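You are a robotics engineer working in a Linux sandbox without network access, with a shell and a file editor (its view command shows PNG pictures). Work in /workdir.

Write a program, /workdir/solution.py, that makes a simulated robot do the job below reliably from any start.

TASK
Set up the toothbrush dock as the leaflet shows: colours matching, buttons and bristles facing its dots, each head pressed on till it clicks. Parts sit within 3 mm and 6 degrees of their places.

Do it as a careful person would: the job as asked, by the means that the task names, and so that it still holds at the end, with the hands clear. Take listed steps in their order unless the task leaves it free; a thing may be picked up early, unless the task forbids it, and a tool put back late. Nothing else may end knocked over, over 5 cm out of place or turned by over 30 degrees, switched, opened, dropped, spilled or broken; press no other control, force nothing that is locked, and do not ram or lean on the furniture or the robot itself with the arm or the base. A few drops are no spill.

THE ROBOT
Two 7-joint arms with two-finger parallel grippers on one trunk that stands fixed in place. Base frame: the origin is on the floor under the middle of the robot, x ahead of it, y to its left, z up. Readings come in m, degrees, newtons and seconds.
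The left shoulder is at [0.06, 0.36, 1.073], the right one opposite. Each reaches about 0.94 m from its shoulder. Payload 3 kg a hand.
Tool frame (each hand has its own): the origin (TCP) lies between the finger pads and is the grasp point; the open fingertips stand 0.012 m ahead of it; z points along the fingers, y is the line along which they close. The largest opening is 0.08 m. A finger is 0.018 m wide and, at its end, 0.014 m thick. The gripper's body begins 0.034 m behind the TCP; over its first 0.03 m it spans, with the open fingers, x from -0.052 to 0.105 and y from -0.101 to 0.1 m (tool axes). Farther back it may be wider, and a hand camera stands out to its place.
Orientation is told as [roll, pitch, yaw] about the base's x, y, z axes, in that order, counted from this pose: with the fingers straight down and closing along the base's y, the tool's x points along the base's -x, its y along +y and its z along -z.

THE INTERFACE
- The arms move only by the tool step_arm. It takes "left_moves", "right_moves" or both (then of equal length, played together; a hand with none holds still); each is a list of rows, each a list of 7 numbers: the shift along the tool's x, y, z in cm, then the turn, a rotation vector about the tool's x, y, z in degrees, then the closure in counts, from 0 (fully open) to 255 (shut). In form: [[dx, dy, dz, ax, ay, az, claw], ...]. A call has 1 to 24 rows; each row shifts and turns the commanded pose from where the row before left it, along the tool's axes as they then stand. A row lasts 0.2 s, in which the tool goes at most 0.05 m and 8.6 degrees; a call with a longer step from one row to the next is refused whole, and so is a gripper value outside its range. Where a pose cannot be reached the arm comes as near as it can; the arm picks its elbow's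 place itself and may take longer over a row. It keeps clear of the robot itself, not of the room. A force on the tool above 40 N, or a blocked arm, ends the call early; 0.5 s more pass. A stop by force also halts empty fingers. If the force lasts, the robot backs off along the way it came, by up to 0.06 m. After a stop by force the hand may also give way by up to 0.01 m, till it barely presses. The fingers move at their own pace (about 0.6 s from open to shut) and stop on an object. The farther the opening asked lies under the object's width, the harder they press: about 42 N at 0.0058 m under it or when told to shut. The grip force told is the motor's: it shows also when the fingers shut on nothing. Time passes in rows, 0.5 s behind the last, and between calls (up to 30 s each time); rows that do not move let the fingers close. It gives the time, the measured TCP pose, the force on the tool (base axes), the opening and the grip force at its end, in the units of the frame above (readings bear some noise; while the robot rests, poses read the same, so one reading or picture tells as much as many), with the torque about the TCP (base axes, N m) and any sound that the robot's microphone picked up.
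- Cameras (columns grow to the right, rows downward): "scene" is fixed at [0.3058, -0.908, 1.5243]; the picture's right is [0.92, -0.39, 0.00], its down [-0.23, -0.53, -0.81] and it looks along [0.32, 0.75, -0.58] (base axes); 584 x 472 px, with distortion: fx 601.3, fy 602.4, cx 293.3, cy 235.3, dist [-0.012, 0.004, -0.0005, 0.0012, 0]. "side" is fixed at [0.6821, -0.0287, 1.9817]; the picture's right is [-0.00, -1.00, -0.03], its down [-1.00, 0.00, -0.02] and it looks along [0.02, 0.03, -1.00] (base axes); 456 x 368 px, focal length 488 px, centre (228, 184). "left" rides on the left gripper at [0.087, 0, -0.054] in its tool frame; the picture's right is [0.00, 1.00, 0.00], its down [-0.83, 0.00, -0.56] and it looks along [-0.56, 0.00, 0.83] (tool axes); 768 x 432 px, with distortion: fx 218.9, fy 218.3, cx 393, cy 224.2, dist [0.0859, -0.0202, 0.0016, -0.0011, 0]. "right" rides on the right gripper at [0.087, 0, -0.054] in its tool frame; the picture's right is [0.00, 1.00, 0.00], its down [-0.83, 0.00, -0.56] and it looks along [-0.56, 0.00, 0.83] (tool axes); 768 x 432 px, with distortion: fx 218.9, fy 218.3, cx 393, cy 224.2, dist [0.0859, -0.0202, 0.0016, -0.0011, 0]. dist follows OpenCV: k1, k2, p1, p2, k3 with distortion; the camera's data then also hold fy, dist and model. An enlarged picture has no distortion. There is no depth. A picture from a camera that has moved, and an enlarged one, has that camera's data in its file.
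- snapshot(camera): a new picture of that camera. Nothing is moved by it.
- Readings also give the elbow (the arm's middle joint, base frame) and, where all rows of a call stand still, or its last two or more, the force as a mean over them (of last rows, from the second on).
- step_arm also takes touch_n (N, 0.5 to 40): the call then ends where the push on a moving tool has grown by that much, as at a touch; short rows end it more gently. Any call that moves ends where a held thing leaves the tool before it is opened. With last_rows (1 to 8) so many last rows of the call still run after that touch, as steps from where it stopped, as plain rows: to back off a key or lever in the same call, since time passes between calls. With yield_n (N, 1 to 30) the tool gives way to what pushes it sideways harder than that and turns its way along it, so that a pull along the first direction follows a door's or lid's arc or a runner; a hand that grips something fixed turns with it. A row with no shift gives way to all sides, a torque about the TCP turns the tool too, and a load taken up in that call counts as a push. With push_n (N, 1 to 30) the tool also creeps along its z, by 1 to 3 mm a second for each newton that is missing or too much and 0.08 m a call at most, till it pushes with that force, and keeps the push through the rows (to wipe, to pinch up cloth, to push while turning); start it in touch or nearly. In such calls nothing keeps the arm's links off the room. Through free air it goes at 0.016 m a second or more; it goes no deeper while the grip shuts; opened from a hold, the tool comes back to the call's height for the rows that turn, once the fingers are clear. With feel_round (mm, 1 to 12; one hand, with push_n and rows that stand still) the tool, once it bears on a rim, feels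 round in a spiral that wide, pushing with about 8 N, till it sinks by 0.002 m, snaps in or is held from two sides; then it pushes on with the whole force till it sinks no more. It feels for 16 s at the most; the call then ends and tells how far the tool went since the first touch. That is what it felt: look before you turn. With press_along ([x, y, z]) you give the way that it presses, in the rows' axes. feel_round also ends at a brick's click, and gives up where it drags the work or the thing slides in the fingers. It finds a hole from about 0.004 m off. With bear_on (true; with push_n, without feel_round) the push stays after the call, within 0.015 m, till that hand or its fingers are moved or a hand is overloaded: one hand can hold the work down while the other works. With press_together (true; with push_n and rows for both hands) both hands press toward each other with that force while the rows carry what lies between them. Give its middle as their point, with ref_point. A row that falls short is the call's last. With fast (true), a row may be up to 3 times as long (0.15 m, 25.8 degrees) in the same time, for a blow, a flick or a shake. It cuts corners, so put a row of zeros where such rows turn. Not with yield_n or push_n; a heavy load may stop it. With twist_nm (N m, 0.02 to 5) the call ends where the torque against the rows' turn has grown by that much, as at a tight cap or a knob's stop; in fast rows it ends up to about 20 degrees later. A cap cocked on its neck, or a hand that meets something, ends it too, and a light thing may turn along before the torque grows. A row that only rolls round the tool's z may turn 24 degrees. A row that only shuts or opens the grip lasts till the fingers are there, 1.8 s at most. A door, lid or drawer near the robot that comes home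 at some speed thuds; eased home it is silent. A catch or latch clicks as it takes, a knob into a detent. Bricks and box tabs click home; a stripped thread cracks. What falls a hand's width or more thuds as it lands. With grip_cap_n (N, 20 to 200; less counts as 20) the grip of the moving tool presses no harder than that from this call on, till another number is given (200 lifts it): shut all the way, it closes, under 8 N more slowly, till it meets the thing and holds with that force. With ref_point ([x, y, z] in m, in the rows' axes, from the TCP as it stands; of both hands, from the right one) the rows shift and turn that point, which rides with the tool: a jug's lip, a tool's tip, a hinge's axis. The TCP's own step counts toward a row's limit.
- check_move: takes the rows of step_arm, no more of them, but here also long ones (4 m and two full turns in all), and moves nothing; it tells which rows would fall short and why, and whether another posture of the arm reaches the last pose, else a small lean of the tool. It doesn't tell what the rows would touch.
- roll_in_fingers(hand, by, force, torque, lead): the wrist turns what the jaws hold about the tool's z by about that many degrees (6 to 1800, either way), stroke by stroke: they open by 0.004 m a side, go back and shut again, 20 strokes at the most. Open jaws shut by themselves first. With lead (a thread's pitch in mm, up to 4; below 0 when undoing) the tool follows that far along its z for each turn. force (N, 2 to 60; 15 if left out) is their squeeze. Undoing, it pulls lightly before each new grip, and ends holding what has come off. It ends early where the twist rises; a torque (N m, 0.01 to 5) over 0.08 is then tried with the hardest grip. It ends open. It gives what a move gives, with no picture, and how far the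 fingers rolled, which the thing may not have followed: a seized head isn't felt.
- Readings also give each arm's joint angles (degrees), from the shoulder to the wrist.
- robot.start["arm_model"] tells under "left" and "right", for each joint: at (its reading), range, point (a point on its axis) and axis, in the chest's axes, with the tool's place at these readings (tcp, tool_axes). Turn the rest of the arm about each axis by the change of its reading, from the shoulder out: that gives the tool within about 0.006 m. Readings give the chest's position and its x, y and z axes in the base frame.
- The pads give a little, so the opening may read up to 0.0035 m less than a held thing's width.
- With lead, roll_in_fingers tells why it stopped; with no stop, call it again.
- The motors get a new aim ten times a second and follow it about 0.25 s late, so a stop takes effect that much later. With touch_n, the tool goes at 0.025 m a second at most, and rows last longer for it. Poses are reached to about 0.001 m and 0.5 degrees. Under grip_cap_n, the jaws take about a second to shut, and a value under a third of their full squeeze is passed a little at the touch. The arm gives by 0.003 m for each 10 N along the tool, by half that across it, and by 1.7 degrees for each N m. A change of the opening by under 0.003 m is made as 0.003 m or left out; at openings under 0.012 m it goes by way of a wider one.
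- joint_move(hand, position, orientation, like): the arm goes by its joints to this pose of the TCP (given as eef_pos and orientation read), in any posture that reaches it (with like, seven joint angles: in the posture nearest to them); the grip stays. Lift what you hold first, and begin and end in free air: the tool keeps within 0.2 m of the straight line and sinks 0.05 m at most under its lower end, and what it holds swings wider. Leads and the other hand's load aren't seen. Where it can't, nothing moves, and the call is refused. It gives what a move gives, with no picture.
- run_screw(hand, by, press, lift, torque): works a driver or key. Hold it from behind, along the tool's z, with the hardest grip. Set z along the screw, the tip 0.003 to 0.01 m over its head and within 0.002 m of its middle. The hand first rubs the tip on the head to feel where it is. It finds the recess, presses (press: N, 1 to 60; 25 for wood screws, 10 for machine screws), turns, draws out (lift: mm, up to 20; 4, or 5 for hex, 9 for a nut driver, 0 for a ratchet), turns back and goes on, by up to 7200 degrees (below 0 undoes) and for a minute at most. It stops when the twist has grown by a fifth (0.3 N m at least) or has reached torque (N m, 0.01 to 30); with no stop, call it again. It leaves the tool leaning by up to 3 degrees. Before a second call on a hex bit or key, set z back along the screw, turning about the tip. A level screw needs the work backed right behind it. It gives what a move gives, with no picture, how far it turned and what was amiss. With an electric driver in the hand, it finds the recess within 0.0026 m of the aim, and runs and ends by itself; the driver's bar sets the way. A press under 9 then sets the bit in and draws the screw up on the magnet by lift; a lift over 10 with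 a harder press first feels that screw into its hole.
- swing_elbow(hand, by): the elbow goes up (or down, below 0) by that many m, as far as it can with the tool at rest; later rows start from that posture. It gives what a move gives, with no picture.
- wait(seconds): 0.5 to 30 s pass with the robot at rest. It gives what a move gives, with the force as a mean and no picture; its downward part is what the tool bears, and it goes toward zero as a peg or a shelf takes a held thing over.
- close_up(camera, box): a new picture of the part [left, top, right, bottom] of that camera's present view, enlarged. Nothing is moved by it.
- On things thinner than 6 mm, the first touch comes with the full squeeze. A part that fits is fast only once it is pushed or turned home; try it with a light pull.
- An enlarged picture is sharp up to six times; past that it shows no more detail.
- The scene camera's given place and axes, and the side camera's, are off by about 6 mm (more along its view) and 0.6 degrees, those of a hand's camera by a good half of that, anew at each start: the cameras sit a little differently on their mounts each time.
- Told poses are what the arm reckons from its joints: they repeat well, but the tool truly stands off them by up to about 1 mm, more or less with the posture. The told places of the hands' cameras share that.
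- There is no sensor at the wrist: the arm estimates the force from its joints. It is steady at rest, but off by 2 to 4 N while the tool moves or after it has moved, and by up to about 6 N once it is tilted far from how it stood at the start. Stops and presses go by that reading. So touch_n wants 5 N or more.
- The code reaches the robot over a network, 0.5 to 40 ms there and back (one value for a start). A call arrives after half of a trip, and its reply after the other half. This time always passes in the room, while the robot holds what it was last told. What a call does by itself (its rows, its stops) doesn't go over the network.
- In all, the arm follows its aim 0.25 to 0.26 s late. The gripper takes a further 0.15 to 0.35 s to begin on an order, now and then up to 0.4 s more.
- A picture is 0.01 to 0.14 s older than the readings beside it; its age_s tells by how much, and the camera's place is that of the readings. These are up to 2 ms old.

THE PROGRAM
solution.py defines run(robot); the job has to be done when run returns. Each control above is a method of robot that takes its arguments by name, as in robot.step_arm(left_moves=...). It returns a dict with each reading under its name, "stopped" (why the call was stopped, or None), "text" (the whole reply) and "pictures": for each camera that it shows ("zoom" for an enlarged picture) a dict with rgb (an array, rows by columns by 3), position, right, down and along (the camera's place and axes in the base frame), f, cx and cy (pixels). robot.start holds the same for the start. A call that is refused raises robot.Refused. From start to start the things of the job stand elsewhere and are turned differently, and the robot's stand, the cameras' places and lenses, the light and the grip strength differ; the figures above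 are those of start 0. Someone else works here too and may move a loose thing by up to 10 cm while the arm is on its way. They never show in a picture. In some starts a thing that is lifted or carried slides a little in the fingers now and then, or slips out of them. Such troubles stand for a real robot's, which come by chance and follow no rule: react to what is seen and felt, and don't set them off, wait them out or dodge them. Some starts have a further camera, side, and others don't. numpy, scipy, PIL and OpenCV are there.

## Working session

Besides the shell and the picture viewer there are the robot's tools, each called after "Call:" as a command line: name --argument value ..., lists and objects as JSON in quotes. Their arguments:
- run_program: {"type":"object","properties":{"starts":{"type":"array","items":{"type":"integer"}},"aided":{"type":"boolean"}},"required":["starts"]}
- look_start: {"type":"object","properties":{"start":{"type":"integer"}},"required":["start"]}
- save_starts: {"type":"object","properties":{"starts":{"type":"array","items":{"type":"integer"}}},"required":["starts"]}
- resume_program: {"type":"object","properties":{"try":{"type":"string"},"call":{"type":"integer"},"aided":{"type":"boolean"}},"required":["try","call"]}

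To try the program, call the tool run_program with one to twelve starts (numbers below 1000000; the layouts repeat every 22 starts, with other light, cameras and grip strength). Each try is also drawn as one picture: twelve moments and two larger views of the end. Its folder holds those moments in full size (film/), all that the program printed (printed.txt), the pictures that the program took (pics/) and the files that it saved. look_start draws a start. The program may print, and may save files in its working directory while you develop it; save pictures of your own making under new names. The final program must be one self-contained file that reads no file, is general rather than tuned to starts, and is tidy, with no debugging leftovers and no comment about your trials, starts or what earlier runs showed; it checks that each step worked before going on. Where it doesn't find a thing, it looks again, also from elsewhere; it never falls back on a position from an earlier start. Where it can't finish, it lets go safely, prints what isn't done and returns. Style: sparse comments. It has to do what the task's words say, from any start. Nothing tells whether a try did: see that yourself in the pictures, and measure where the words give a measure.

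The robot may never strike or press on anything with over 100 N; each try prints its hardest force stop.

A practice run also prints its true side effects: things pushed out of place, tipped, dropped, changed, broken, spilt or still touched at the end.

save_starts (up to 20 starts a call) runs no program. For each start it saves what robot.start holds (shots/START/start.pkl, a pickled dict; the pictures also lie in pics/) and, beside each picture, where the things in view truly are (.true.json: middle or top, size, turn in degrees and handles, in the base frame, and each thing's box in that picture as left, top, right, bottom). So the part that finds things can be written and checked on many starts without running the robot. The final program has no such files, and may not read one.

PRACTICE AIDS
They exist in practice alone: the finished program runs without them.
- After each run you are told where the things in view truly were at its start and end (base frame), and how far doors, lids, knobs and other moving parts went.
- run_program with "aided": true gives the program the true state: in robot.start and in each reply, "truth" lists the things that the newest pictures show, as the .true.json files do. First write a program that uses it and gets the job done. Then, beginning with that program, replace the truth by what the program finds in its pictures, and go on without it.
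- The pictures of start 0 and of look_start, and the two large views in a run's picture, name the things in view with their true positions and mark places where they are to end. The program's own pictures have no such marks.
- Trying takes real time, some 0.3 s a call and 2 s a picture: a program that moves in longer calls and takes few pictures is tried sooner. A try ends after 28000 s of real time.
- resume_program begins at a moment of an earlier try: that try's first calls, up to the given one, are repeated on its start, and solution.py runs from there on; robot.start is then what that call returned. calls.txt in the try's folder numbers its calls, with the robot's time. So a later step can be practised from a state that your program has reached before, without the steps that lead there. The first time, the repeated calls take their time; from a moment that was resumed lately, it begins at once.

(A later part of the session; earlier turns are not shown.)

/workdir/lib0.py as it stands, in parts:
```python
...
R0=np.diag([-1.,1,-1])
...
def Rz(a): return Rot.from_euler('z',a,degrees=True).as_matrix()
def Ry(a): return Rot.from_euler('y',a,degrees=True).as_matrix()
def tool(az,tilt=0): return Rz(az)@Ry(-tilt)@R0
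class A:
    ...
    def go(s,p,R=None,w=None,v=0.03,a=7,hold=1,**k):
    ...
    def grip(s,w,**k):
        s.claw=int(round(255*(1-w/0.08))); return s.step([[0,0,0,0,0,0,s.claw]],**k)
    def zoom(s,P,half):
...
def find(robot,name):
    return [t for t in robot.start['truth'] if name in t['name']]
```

View /workdir/pics/a.png

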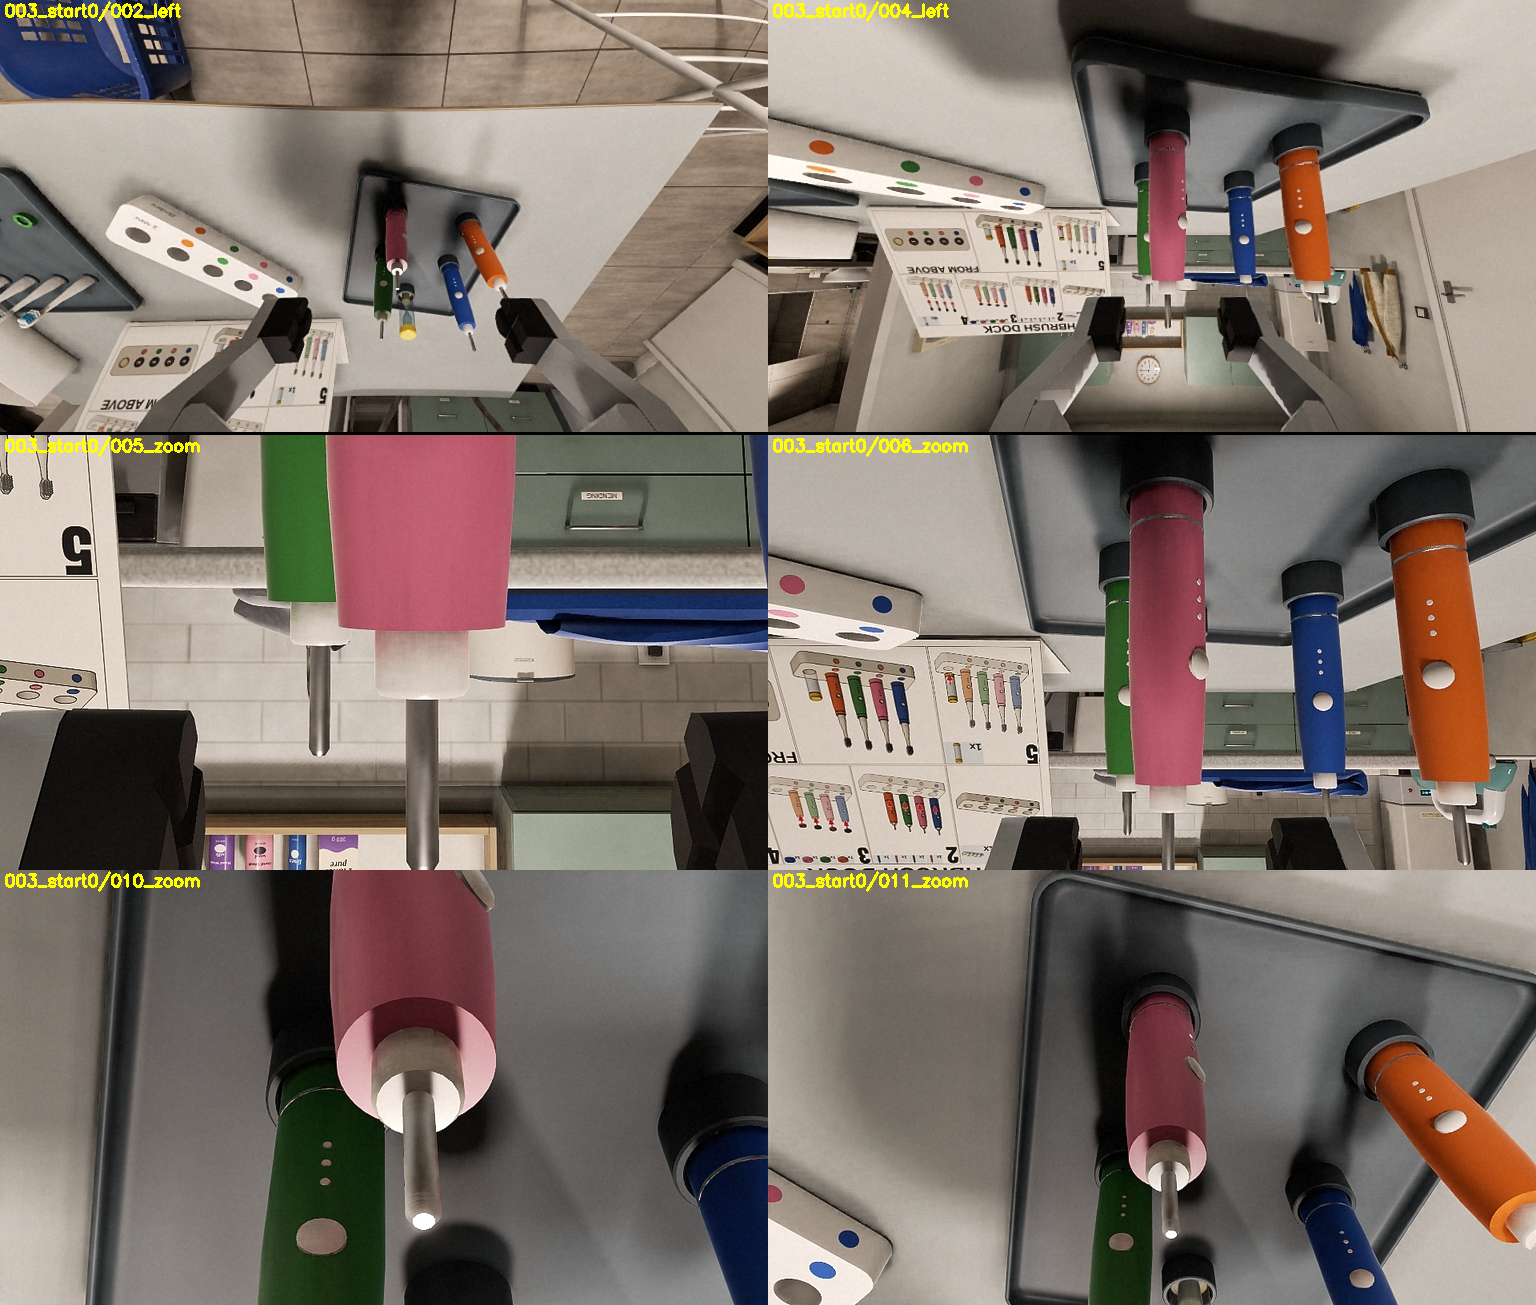

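View /workdir/pics/b.png

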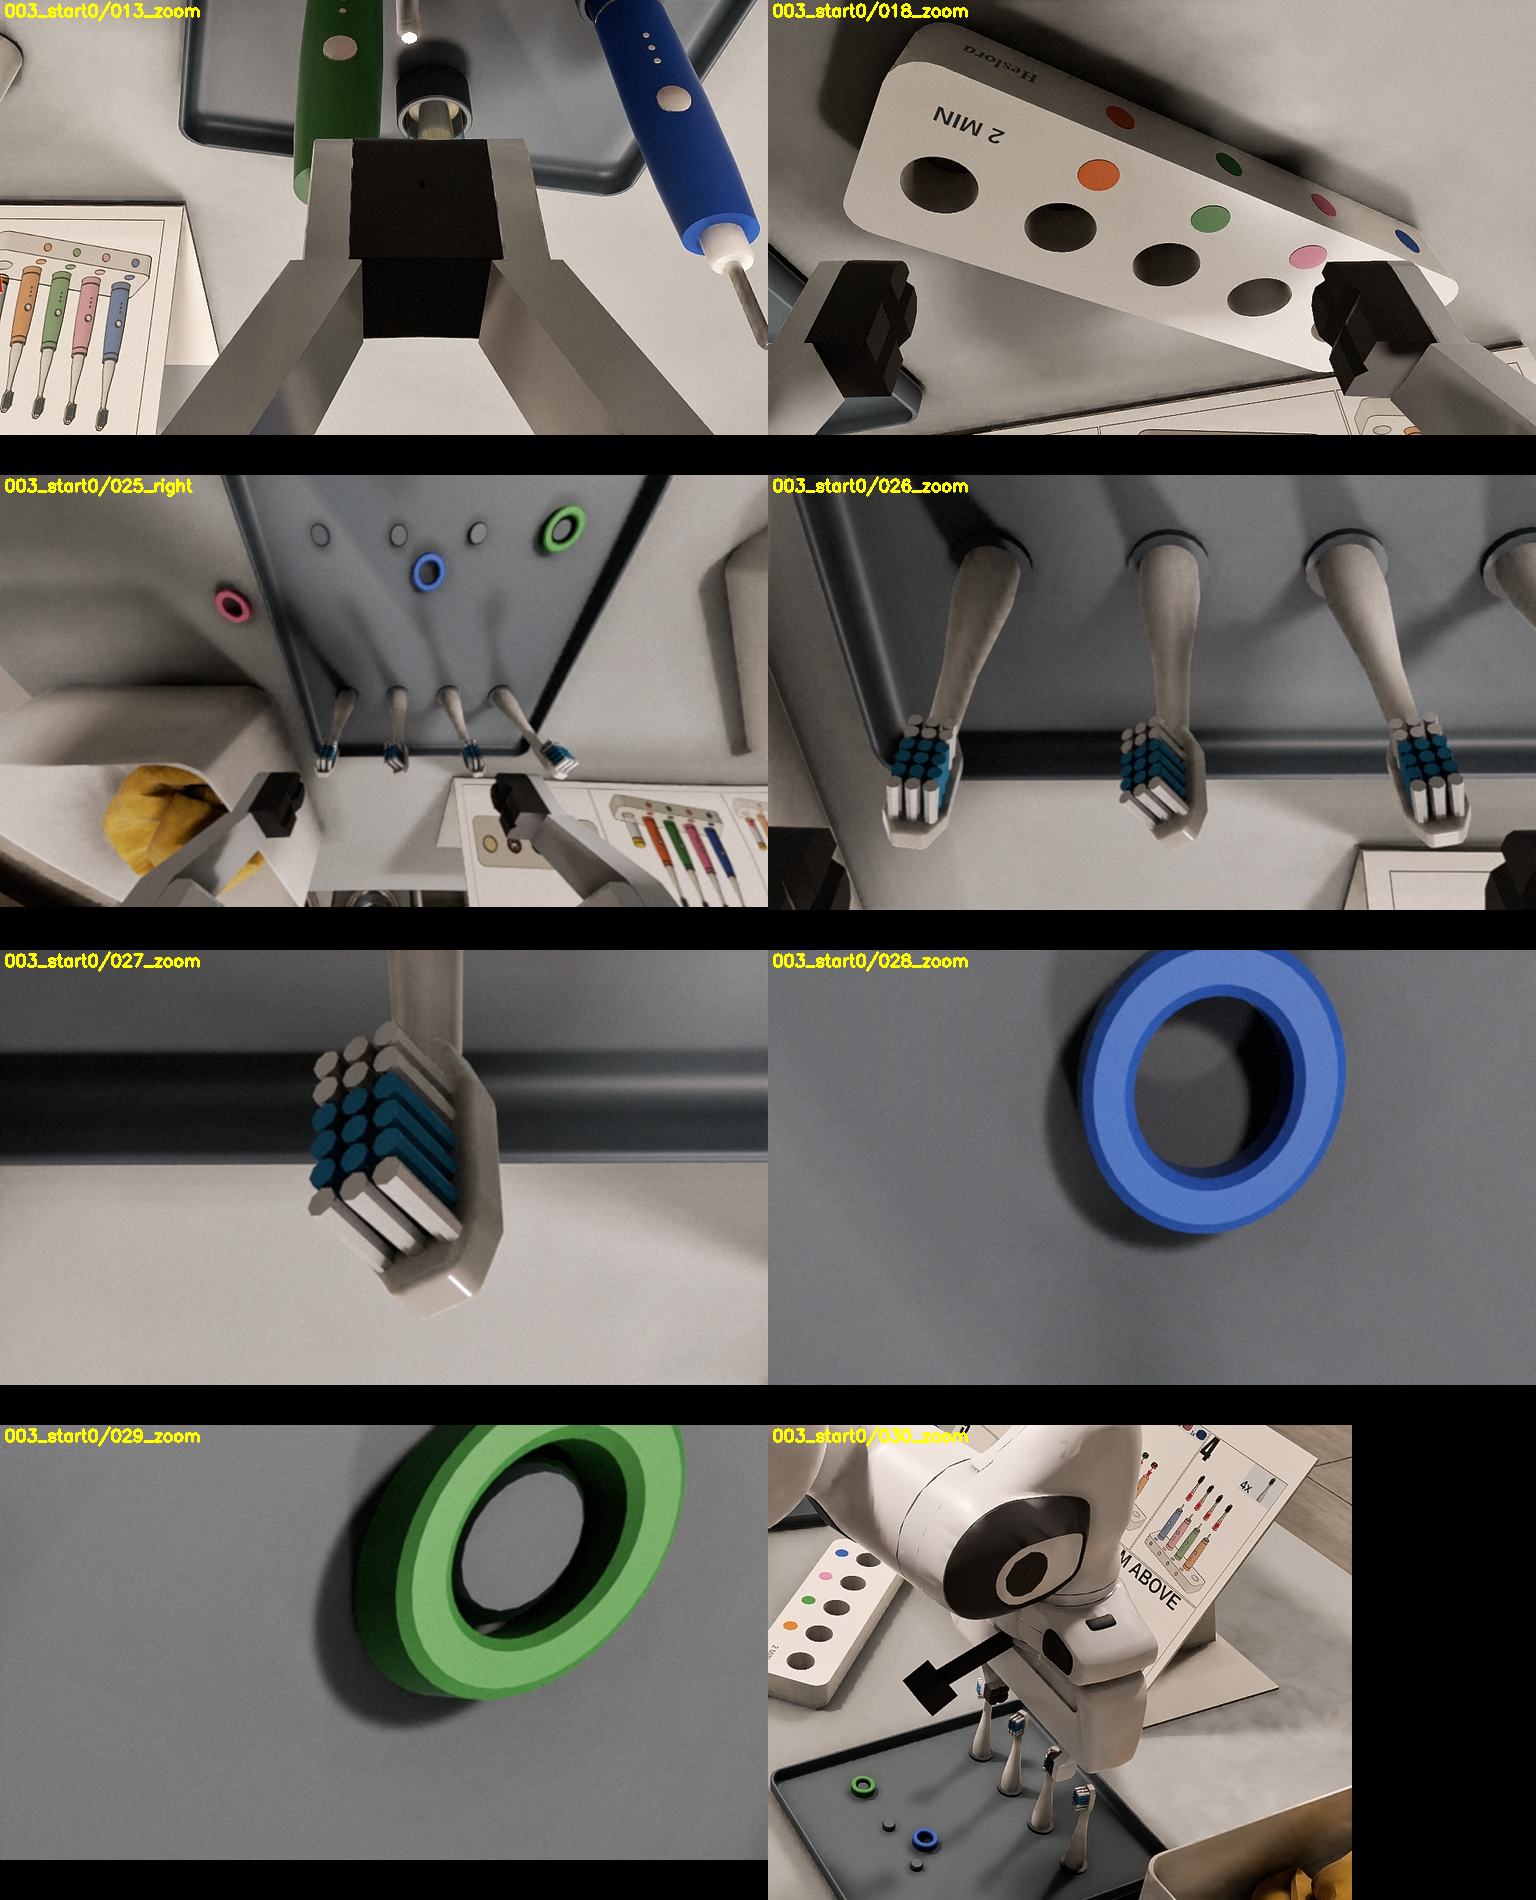

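```bash
cd /workdir; cat > vis0.py <<'E'
import json,cv2,numpy as np
def load(f):
    c=json.load(open(f.replace('.png','.json')))
    for k in('position','right','down','along'): c[k]=np.array(c[k])
    c['rgb']=cv2.imread(f)[:,:,::-1].copy(); return c
def proj(c,P):
    M=np.array([c['right'],c['down'],c['along']]); X=(np.asarray(P,float).reshape(-1,3)-c['position'])@M.T
    x=X[:,0]/X[:,2];y=X[:,1]/X[:,2]
    if 'dist' in c:
        k1,k2,p1,p2,k3=c['dist'];r=x*x+y*y;g=1+k1*r+k2*r*r+k3*r**3
        x,y=x*g+2*p1*x*y+p2*(r+2*x*x),y*g+p1*(r+2*y*y)+2*p2*x*y
    return np.c_[x*c['f']+c['cx'],y*c.get('fy',c['f'])+c['cy']]
def ortho(c,o,ex,ey,hx,hy,res):
    xs=np.arange(-hx,hx,res);ys=np.arange(hy,-hy,-res)
    X,Y=np.meshgrid(xs,ys);P=np.array(o)+X[...,None]*np.array(ex)+Y[...,None]*np.array(ey)
    uv=proj(c,P).reshape(*X.shape,2).astype(np.float32)
    return cv2.remap(c['rgb'],uv[...,0],uv[...,1],cv2.INTER_LINEAR),xs,ys
E
python3 - <<'E'
from vis0 import *
out=[]
for f in ['runs/003_start0/pics/018_zoom.png','runs/001_start0/pics/010_zoom.png']:
    c=load(f);a=np.radians(-137)
    im,xs,ys=ortho(c,[0.784,0.01,0.77],[np.cos(a),np.sin(a),0],[-np.sin(a),np.cos(a),0],0.15,0.06,0.0002)
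    hsv=cv2.cvtColor(im,cv2.COLOR_RGB2HSV)
    for m in [hsv[...,1]>75,hsv[...,2]<(110 if '018' in f else 190)]:
        n,l,st,ce=cv2.connectedComponentsWithStats(m.astype(np.uint8))
        for i in range(1,n):
            if 1000<st[i,4]<20000: print(np.round([ce[i,0]*.2-150,60-ce[i,1]*.2,st[i,2]*.2,st[i,3]*.2],2))
        print()
    out.append(im)
cv2.imwrite('pics/a.png',np.vstack(out)[:,:,::-1])
E
cat > e1.py <<'E'
def run(robot):
    L=A(robot,'left');R=A(robot,'right')
    t=find(robot,'dock')[0];d=np.array(t['centre']);a=t['yaw']
    ex=Rz(a)[:,0];ey=Rz(a)[:,1]
    p=d+ex*0.023+ey*0.010
    az=a+90
    L.go([p[0],p[1],1.0],tool(az),w=0.032)
    L.go([p[0],p[1],0.80],tool(az))
    L.zoom([p[0],p[1],0.77],0.04)
    L.go([p[0],p[1],0.768],tool(az),touch_n=8)
    L.zoom([p[0],p[1],0.77],0.04)
    L.grip(0)
    L.go([p[0],p[1],0.778],tool(az))
    print(find(robot,'dock'))
    robot.snapshot(camera='scene')
    L.go([0.68,0,0.778],tool(0+90-90+0) if False else tool(az+47))
    L.go([0.68,0,0.767],touch_n=8)
    L.grip(0.032)
    L.go([0.68,0,0.9])
    robot.snapshot(camera='scene')
E

```

```text
[-6.97  6.79 28.8  28.6 ]
[42.87  6.61 28.8  28.8 ]
[92.28  6.09 26.6  28.8 ]
[126.08 -31.97  27.6   62.6 ]
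[ 42.74 -25.7   16.2   16.2 ]
[-57.63 -25.2   14.8   15.  ]
[ -7.76 -25.06  15.2   14.6 ]
[-87.77 -51.79  18.6    6.6 ]
[-42.28 -52.06  16.4    7.2 ]
[  3.01 -52.31  14.     7.  ]
[ 48.53 -52.67  13.     8.8 ]

[50.85 47.92 37.4  11.4 ]
[-57.46   7.2   28.8   29.  ]
[-7.35  6.97 29.2  29.4 ]
[43.02  6.72 29.   29.2 ]
[93.35  6.46 28.8  29.4 ]
[-87.5  -51.91  19.4    7.  ]

[-111.5    40.67   50.2     9.8 ]
[38.97 -4.82 26.   15.8 ]
[87.07 -4.96 26.4  13.6 ]
[-56.68  -5.09  22.4   11.8 ]
[-9.01 -5.1  24.6  11.4 ]
[-104.32   -5.1    21.6    10.6 ]
[-55.14 -27.35  14.4   14.6 ]
[ 41.29 -27.49  15.2   15.2 ]
[-103.42  -27.24   14.2    14.  ]
[ -6.93 -27.41  14.8   14.2 ]

[-103.3     3.79   27.8    27.8 ]
[-55.03   3.67  27.8   27.6 ]
[-6.62  3.29 27.8  27.8 ]
[41.55  3.22 27.8  27.6 ]
[89.63  3.1  27.6  27.6 ]
[-103.4   -27.23   15.     14.8 ]
[ -6.92 -27.38  15.2   15.  ]
```

View /workdir/pics/a.png

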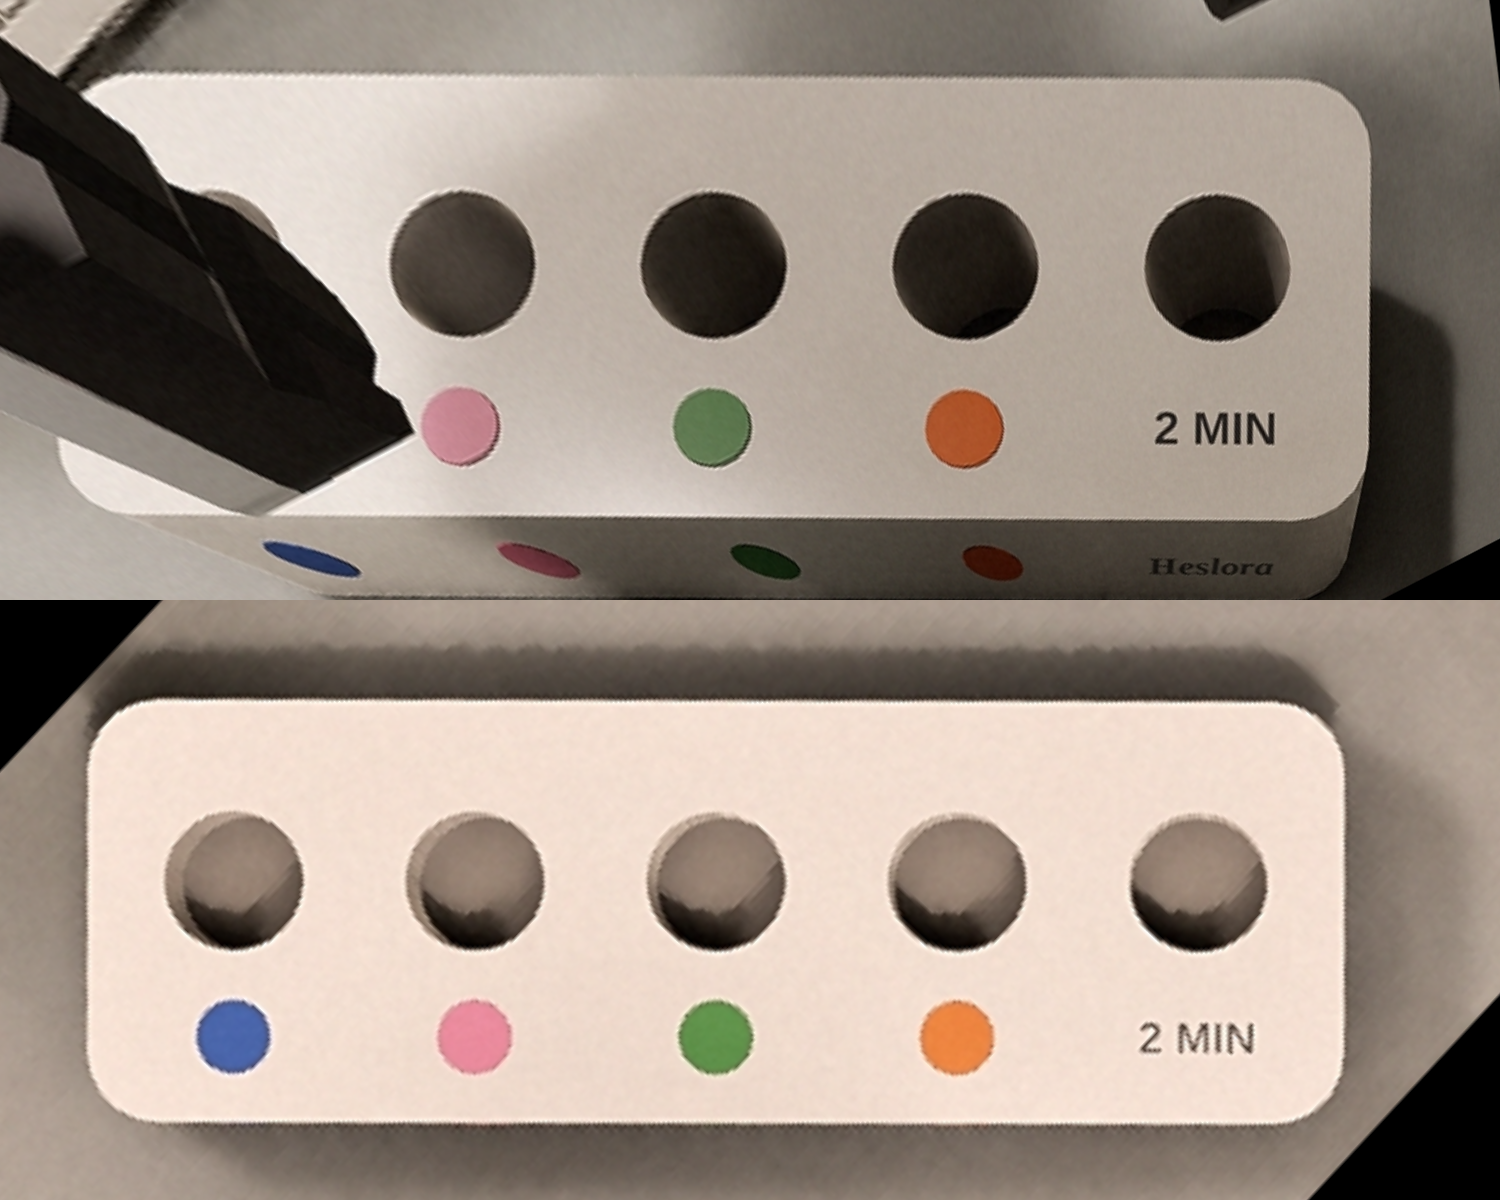

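```bash
cd /workdir; cat > e1.py <<'E'
def run(robot):
    L=A(robot,'left');R=A(robot,'right')
    t=find(robot,'dock')[0];d=np.array(t['centre']);a=t['yaw']
    ex=Rz(a)[:,0];ey=Rz(a)[:,1]
    p=d+ex*0.024+ey*0.006
    az=a+90
    L.go([p[0]-0.04,p[1],0.95],tool(az),w=0.034)
    L.go([p[0],p[1],0.80],tool(az,12))
    L.zoom([p[0],p[1],0.77],0.04)
    L.go([p[0],p[1],0.772],tool(az,12),touch_n=8)
    L.zoom([p[0],p[1],0.77],0.04)
    L.grip(0)
    L.go([p[0],p[1],0.780],tool(az,12))
    r=robot.snapshot(camera='scene');print(r['truth'][0])
    L.go([0.68,0,0.780],tool(az+47,12))
    r=robot.snapshot(camera='scene');print(r['truth'][0])
    L.go([0.68,0,0.768],touch_n=8)
    L.grip(0.034)
    L.go([0.68,0,0.9])
    robot.snapshot(camera='scene')
E
cat lib0.py e1.py > solution.py
```

```text
(no output)
```

Call:
run_program --starts '[0]' --aided true

```text
start 0: the program ran to its end; ended at 15 s after 14 calls; force stops 0; side effects: none; picture: runs/004_start0/film.png
truly, at the start (base frame, m): toothbrush dock middle [0.784, 0.01, 0.755], turned -137.0 degrees; blue toothbrush handle middle [0.793, 0.382, 0.82], turned -77.0 degrees; blue marker ring middle [0.724, -0.294, 0.75], turned 139.0 degrees; pink toothbrush handle middle [0.688, 0.292, 0.82], turned -142.0 degrees; pink marker ring middle [0.747, -0.434, 0.744], turned 116.0 degrees; green toothbrush handle middle [0.771, 0.275, 0.82], turned -92.0 degrees; green marker ring middle [0.705, -0.218, 0.75], turned -90.0 degrees; orange toothbrush handle middle [0.71, 0.399, 0.82], turned -52.0 degrees; orange marker ring middle [0.65, -0.355, 0.75], turned -144.0 degrees; sand timer middle [0.865, 0.312, 0.791], turned -102.0 degrees; brush head middle [0.823, -0.218, 0.792],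 turned -110.0 degrees; brush head middle [0.823, -0.267, 0.792], turned -75.0 degrees; brush head middle [0.823, -0.315, 0.792], turned -55.0 degrees; brush head middle [0.823, -0.362, 0.792], turned -100.0 degrees; handle tray middle [0.782, 0.329, 0.753], turned -102.0 degrees
truly, at the end (base frame, m): toothbrush dock middle [0.677, 0.024, 0.755], turned -90.0 degrees; blue toothbrush handle middle [0.793, 0.382, 0.82], turned -77.0 degrees; blue marker ring middle [0.724, -0.294, 0.75], turned 139.0 degrees; pink toothbrush handle middle [0.688, 0.292, 0.82], turned -142.0 degrees; pink marker ring middle [0.747, -0.434, 0.744], turned 116.0 degrees; green toothbrush handle middle [0.771, 0.275, 0.82], turned -92.0 degrees; green marker ring middle [0.705, -0.218, 0.75], turned -90.0 degrees; orange toothbrush handle middle [0.71, 0.399, 0.82], turned -52.0 degrees; orange marker ring middle [0.65, -0.355, 0.75], turned -144.0 degrees; sand timer middle [0.865, 0.312, 0.791], turned -102.0 degrees; brush head middle [0.823, -0.218, 0.792], turned -110.0 degrees; brush head middle [0.823, -0.267, 0.792], turned -75.0 degrees; brush head middle [0.823, -0.315, 0.792], turned -55.0 degrees; brush head middle [0.823, -0.362, 0.792], turned -100.0 degrees; brush head tray middle [0.765, -0.29, 0.753], turned -90.0 degrees; toothbrush leaflet middle [1.054, -0.034, 0.873], turned -91.0 degrees
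.1 q [19.7, 65.9, 11.4, 62.9, -8.8, 40.7, -17.6] None [] 1.6s
    | left joints allow a turn about the tool's z of: [210.0, -150.0]
zoom [300, 226, 484, 410] {'position': array([0.7054, 0.0593, 0.807 ]), 'right': array([0.7313, 0.682 , 0.0036]), 'down': array([ 0.4699, -0.5077,  0.7221]), 'along': array([ 0.4943, -0.5264, -0.6918]), 'f': 542.9, 'cx': 386.0, 'cy': -4.3, 'age_s': 0.048} (435, 768, 3) 0.6s
left 1 {} t=7.9 [0.77, -0.0103, 0.772] [0.2, -11.8, -47.0] F [-1.4, -1.6, 1.3] T [0.38, 0.21, 0.05] w 0.0279 41.6 q [19.7, 66.0, 11.3, 62.8, -8.8, 41.0, -17.5] None [] 1.0s
    | left joints allow a turn about the tool's z of: [210.0, -150.0]
left 2 {} t=8.8 [0.7704, -0.0114, 0.7764] [-0.5, -12.5, -46.9] F [1.3, -1.9, -8.4] T [0.03, 0.42, -0.15] w 0.0278 41.9 q [19.2, 65.4, 12.0, 63.4, -8.3, 40.6, -17.9] None [] 1.1s
    | left joints allow a turn about the tool's z of: [210.0, -150.0]
{'name': 'toothbrush dock', 'centre': [0.785, 0.008, 0.759], 'size': [0.25, 0.084, 0.03], 'yaw': -137.0, 'tilt': 1, 'foot_top_z': [0.741, 0.777]}
left 8 {} t=11.0 [0.6807, 0.0007, 0.7842] [0.0, -12.0, -0.1] F [-0.1, -3.8, -8.1] T [0.14, 0.09, 0.06] w 0.0276 41.7 q [36.0, 48.5, -6.0, 93.4, -4.1, 28.2, 35.7] None [] 2.8s
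    | left joints allow a turn about the tool's z of: [270.0, -110.0]
{'name': 'toothbrush dock', 'centre': [0.677, 0.024, 0.766], 'size': [0.25, 0.084, 0.03], 'yaw': -90.0, 'tilt': 2, 'foot_top_z': [0.749, 0.784]}
left 2 {'touch_n': 8} t=12.5 [0.6806, -0.0002, 0.7733] [0.9, -11.8, -0.1] F [0.3, -3.5, -6.8] T [-0.23, 0.18, 0.03] w 0.0276 41.4 q [36.5, 50.1, -6.5, 92.1, -4.4, 28.6, 36.4] stopped in row 2 (left hand): the force on the tool changed by as much as was asked; the commanded pose now lies on the row's line, as far along as the tool got [] 1.9s
    | left joints allow a turn about the tool's z of: [270.0, -110.0]
    | stopped in row 2 (left hand): the force on the tool changed by as much as was asked; the commanded pose now lies on the row's line, as far along as the tool got
left 1 {} t=13.6 [0.6807, -0.0003, 0.7736] [0.9, -11.8, -0.1] F [0.3, -3.3, 0.9] T [0.19, 0.21, 0.01] w 0.0335 0.2 q [36.5, 50.1, -6.5, 92.0, -4.4, 28.7, 36.4] None [] 1.1s
    | left joints allow a turn about the tool's z of: [270.0, -110.0]
left 6 {} t=15.3 [0.6792, 0.0006, 0.8995] [0.9, -11.8, -0.1] F [1.3, -2.3, 1.6] T [0.09, 0.32, 0.05] w 0.0335 0.0 q [36.9, 36.1, -6.7, 95.5, -4.7, 39.1, 35.2] None [] 1.3s
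    | left joints allow a turn about the tool's z of: [270.0, -110.0]
```

```bash
cd /workdir; d=$(ls -d runs/* | tail -1); echo $d; cut -c1-400 $d/printed.txt; cp $d/film.png pics/a.png
```

```text
runs/004_start0
left 12 {} t=3.1 [0.73, -0.0109, 0.95] [0.0, -0.1, -46.9] F [-0.1, -2.0, 0.9] T [0.14, 0.11, -0.11] w 0.0334 0.0 q [21.9, 48.6, 11.3, 63.6, -9.1, 68.5, -14.1] None [] 2.1s
    | left joints allow a turn about the tool's z of: [210.0, -140.0]
left 7 {} t=5.0 [0.7706, -0.0104, 0.7997] [0.0, -11.7, -47.0] F [-1.3, -3.5, 2.7] T [0.28, 0.1, -0.01] w 0.0334 0.1 q [19.4, 62.8, 11.7, 64.4, -8.6, 42.8, -17.4] None [] 1.5s
    | left joints allow a turn about the tool's z of: [210.0, -150.0]
zoom [315, 186, 469, 340] {'position': array([0.7055, 0.0589, 0.8352]), 'right': array([7.311e-01, 6.822e-01, 6.000e-04]), 'down': array([ 0.4748, -0.5095,  0.7176]), 'along': array([ 0.4899, -0.5244, -0.6964]), 'f': 627.9, 'cx': 386.5, 'cy': 109.7, 'age_s': 0.036} (435, 768, 3) 0.7s
left 2 {'touch_n': 8} t=6.9 [0.7704, -0.0105, 0.7722] [0.2, -12.1, -47.1] F [-0.3, -2.6, 0.9] T [0.26, 0.06, 0.08] w 0.0334 0.1 q [19.7, 65.9, 11.4, 62.9, -8.8, 40.7, -17.6] None [] 1.6s
    | left joints allow a turn about the tool's z of: [210.0, -150.0]
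zoom [300, 226, 484, 410] {'position': array([0.7054, 0.0593, 0.807 ]), 'right': array([0.7313, 0.682 , 0.0036]), 'down': array([ 0.4699, -0.5077,  0.7221]), 'along': array([ 0.4943, -0.5264, -0.6918]), 'f': 542.9, 'cx': 386.0, 'cy': -4.3, 'age_s': 0.048} (435, 768, 3) 0.6s
left 1 {} t=7.9 [0.77, -0.0103, 0.772] [0.2, -11.8, -47.0] F [-1.4, -1.6, 1.3] T [0.38, 0.21, 0.05] w 0.0279 41.6 q [19.7, 66.0, 11.3, 62.8, -8.8, 41.0, -17.5] None [] 1.0s
    | left joints allow a turn about the tool's z of: [210.0, -150.0]
left 2 {} t=8.8 [0.7704, -0.0114, 0.7764] [-0.5, -12.5, -46.9] F [1.3, -1.9, -8.4] T [0.03, 0.42, -0.15] w 0.0278 41.9 q [19.2, 65.4, 12.0, 63.4, -8.3, 40.6, -17.9] None [] 1.1s
    | left joints allow a turn about the tool's z of: [210.0, -150.0]
{'name': 'toothbrush dock', 'centre': [0.785, 0.008, 0.759], 'size': [0.25, 0.084, 0.03], 'yaw': -137.0, 'tilt': 1, 'foot_top_z': [0.741, 0.777]}
left 8 {} t=11.0 [0.6807, 0.0007, 0.7842] [0.0, -12.0, -0.1] F [-0.1, -3.8, -8.1] T [0.14, 0.09, 0.06] w 0.0276 41.7 q [36.0, 48.5, -6.0, 93.4, -4.1, 28.2, 35.7] None [] 2.8s
    | left joints allow a turn about the tool's z of: [270.0, -110.0]
{'name': 'toothbrush dock', 'centre': [0.677, 0.024, 0.766], 'size': [0.25, 0.084, 0.03], 'yaw': -90.0, 'tilt': 2, 'foot_top_z': [0.749, 0.784]}
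left 2 {'touch_n': 8} t=12.5 [0.6806, -0.0002, 0.7733] [0.9, -11.8, -0.1] F [0.3, -3.5, -6.8] T [-0.23, 0.18, 0.03] w 0.0276 41.4 q [36.5, 50.1, -6.5, 92.1, -4.4, 28.6, 36.4] stopped in row 2 (left hand): the force on the tool changed by as much as was asked; the commanded pose now lies on the row's line, as far along as the tool got [] 1.9s
    | left joints allow a turn about the tool's z of: [270.0, -110.0]
    | stopped in row 2 (left hand): the force on the tool changed by as much as was asked; the commanded pose now lies on the row's line, as far along as the tool got
left 1 {} t=13.6 [0.6807, -0.0003, 0.7736] [0.9, -11.8, -0.1] F [0.3, -3.3, 0.9] T [0.19, 0.21, 0.01] w 0.0335 0.2 q [36.5, 50.1, -6.5, 92.0, -4.4, 28.7, 36.4] None [] 1.1s
    | left joints allow a turn about the tool's z of: [270.0, -110.0]
left 6 {} t=15.3 [0.6792, 0.0006, 0.8995] [0.9, -11.8, -0.1] F [1.3, -2.3, 1.6] T [0.09, 0.32, 0.05] w 0.0335 0.0 q [36.9, 36.1, -6.7, 95.5, -4.7, 39.1, 35.2] None [] 1.3s
    | left joints allow a turn about the tool's z of: [270.0, -110.0]
```

View /workdir/pics/a.png

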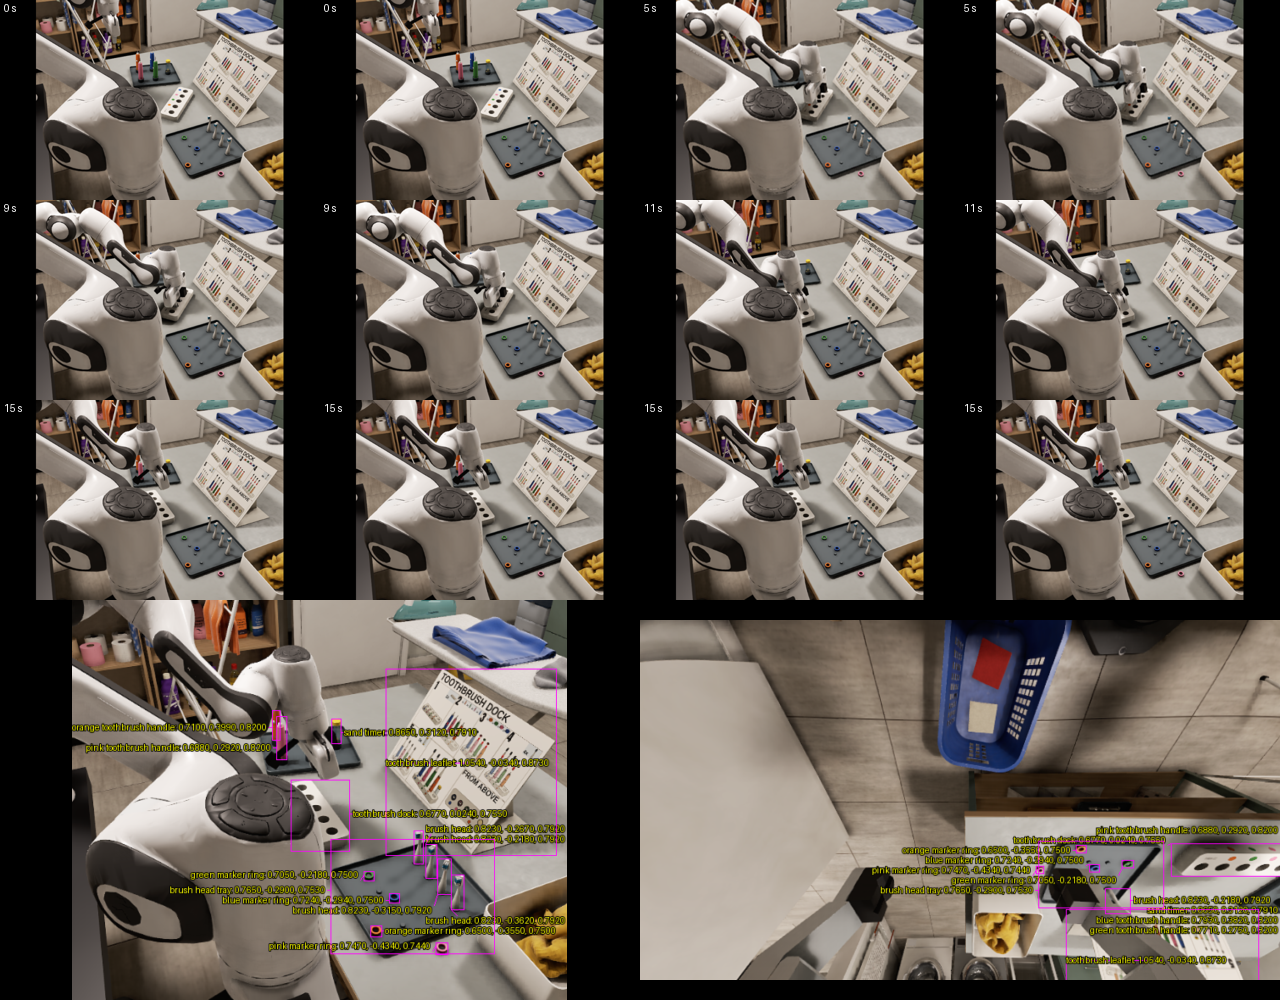

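```bash
cd /workdir; cat > e1.py <<'E'
def run(robot):
    L=A(robot,'left');R=A(robot,'right')
    R.go([0.4,-0.35,1.1],tool(0))
    p=np.array([0.55,0.05,1.05])
    L.go(p,tool(0),w=0.03)
    # camera of the right hand looks along +y, level
    Rr=Rz(90)@Ry(-56)@R0
    cam=np.array([0.55,-0.36,1.12])
    R.go(cam-Rr@np.array([.087,0,-.054]),Rr)
    for a in [0,90,-90,-180]:
        if a==-90: L.go(p,tool(0))
        L.go(p,tool(a))
        R.last=L.last
        R.zoom(p+[0,0,0.07],0.12)
        R.zoom(p+[0,0,0.02],0.05)
        robot.close_up(camera='side',box=[130,170,290,300])
    L.go(p,Rz(-180)@Ry(-0)@R0)
    L.go(p,tool(-90))
    L.go(p+[0,-0.05,0.07],tool(-90,80))
    R.last=L.last
    R.zoom(p+[0,0,0.07],0.12)
E
cat lib0.py e1.py > solution.py
```

```text
(no output)
```

Call:
run_program --starts '[0]'

```text
start 0: the program ran to its end; ended at 31 s after 24 calls; force stops 0; side effects: none; picture: runs/005_start0/film.png
truly, at the start (base frame, m): toothbrush dock middle [0.784, 0.01, 0.755], turned -137.0 degrees; blue toothbrush handle middle [0.793, 0.382, 0.82], turned -77.0 degrees; blue marker ring middle [0.724, -0.294, 0.75], turned 139.0 degrees; pink toothbrush handle middle [0.688, 0.292, 0.82], turned -142.0 degrees; pink marker ring middle [0.747, -0.434, 0.744], turned 116.0 degrees; green toothbrush handle middle [0.771, 0.275, 0.82], turned -92.0 degrees; green marker ring middle [0.705, -0.218, 0.75], turned -90.0 degrees; orange toothbrush handle middle [0.71, 0.399, 0.82], turned -52.0 degrees; orange marker ring middle [0.65, -0.355, 0.75], turned -144.0 degrees; sand timer middle [0.865, 0.312, 0.791], turned -102.0 degrees; brush head middle [0.823, -0.218, 0.792], turned -110.0 degrees; brush head middle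 [0.823, -0.267, 0.792], turned -75.0 degrees; brush head middle [0.823, -0.315, 0.792], turned -55.0 degrees; brush head middle [0.823, -0.362, 0.792], turned -100.0 degrees; handle tray middle [0.782, 0.329, 0.753], turned -102.0 degrees
truly, at the end (base frame, m): toothbrush dock middle [0.784, 0.01, 0.755], turned -137.0 degrees; blue toothbrush handle middle [0.793, 0.382, 0.82], turned -77.0 degrees; blue marker ring middle [0.724, -0.294, 0.75], turned 139.0 degrees; pink toothbrush handle middle [0.688, 0.292, 0.82], turned -142.0 degrees; pink marker ring middle [0.747, -0.434, 0.744], turned 116.0 degrees; green toothbrush handle middle [0.771, 0.275, 0.82], turned -92.0 degrees; green marker ring middle [0.705, -0.218, 0.75], turned -90.0 degrees; orange toothbrush handle middle [0.71, 0.399, 0.82], turned -52.0 degrees; orange marker ring middle [0.65, -0.355, 0.75], turned -144.0 degrees; sand timer middle [0.865, 0.312, 0.791], turned -102.0 degrees; brush head middle [0.823, -0.218, 0.792], turned -110.0 degrees; brush head middle [0.823, -0.267, 0.792], turned -75.0 degrees; brush head middle [0.823, -0.315, 0.792], turned -55.0 degrees; brush head middle [0.823, -0.362, 0.792], turned -100.0 degrees
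60.2, -59.5] None [] 2.8s
    | left joints allow a turn about the tool's z of: [150.0, -180.0]
zoom [329, 159, 457, 287] {'position': array([ 0.5492, -0.3604,  1.1201]), 'right': array([-1.e+00,  4.e-04,  8.e-04]), 'down': array([ 8.0e-04, -2.1e-03,  1.0e+00]), 'along': array([5.0e-04, 1.0e+00, 2.1e-03]), 'f': 747.3, 'cx': 383.6, 'cy': 221.7, 'age_s': 0.038} (435, 768, 3) 0.7s
zoom [366, 170, 419, 223] {'position': array([ 0.5492, -0.3604,  1.1201]), 'right': array([-1.e+00,  4.e-04,  8.e-04]), 'down': array([ 8.0e-04, -2.2e-03,  1.0e+00]), 'along': array([5.0e-04, 1.0e+00, 2.2e-03]), 'f': 1797.0, 'cx': 387.9, 'cy': 444.6, 'age_s': 0.035} (435, 768, 3) 0.6s
left 14 {} t=23.5 [0.5497, 0.0499, 1.0499] [-0.2, 0.1, 179.8] F [1.5, -0.9, 1.0] T [0.17, 0.17, 0.06] w 0.0303 0.0 q [47.9, 6.8, -16.0, 113.5, 1.9, 60.0, -149.2] None [] 2.5s
    | left joints allow a turn about the tool's z of: [60.0, -270.0]
zoom [329, 159, 457, 287] {'position': array([ 0.5492, -0.3604,  1.1201]), 'right': array([-1.e+00,  5.e-04,  8.e-04]), 'down': array([ 8.0e-04, -2.1e-03,  1.0e+00]), 'along': array([6.0e-04, 1.0e+00, 2.1e-03]), 'f': 747.3, 'cx': 383.6, 'cy': 221.7, 'age_s': 0.028} (435, 768, 3) 0.9s
zoom [366, 170, 419, 223] {'position': array([ 0.5492, -0.3604,  1.1201]), 'right': array([-1.e+00,  5.e-04,  8.e-04]), 'down': array([ 8.0e-04, -2.1e-03,  1.0e+00]), 'along': array([6.0e-04, 1.0e+00, 2.1e-03]), 'f': 1797.0, 'cx': 387.9, 'cy': 444.6, 'age_s': 0.025} (435, 768, 3) 0.6s
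left 2 {} t=24.6 [0.5503, 0.0502, 1.0499] [0.1, 0.0, -179.8] F [0.5, -0.1, 1.9] T [0.05, 0.07, 0.04] w 0.0303 0.1 q [47.7, 6.8, -16.0, 113.4, 2.3, 60.0, -149.1] None [] 0.8s
    | left joints allow a turn about the tool's z of: [60.0, -270.0]
left 14 {} t=27.9 [0.5502, 0.0501, 1.0502] [0.1, 0.0, -90.1] F [-0.1, -1.1, 1.8] T [0.1, 0.1, 0.04] w 0.0303 0.0 q [49.6, 6.8, -17.9, 113.5, 2.4, 59.9, -59.5] None [] 2.9s
    | left joints allow a turn about the tool's z of: [150.0, -180.0]
left 13 {} t=31.2 [0.5505, 0.0005, 1.1199] [-1.1, -80.2, -88.6] F [-4.0, -1.0, 0.1] T [-0.1, 0.17, 0.23] w 0.0303 0.1 q [39.5, 3.4, -18.4, 125.4, 96.5, 68.0, -127.7] None [] 2.3s
    | left joints allow a turn about the tool's z of: [80.0, -240.0]
zoom [329, 159, 457, 287] {'position': array([ 0.5491, -0.3603,  1.1202]), 'right': array([-1.e+00,  5.e-04,  8.e-04]), 'down': array([ 8.0e-04, -2.1e-03,  1.0e+00]), 'along': array([6.0e-04, 1.0e+00, 2.1e-03]), 'f': 747.3, 'cx': 383.6, 'cy': 221.7, 'age_s': 0.039} (435, 768, 3) 0.9s
```

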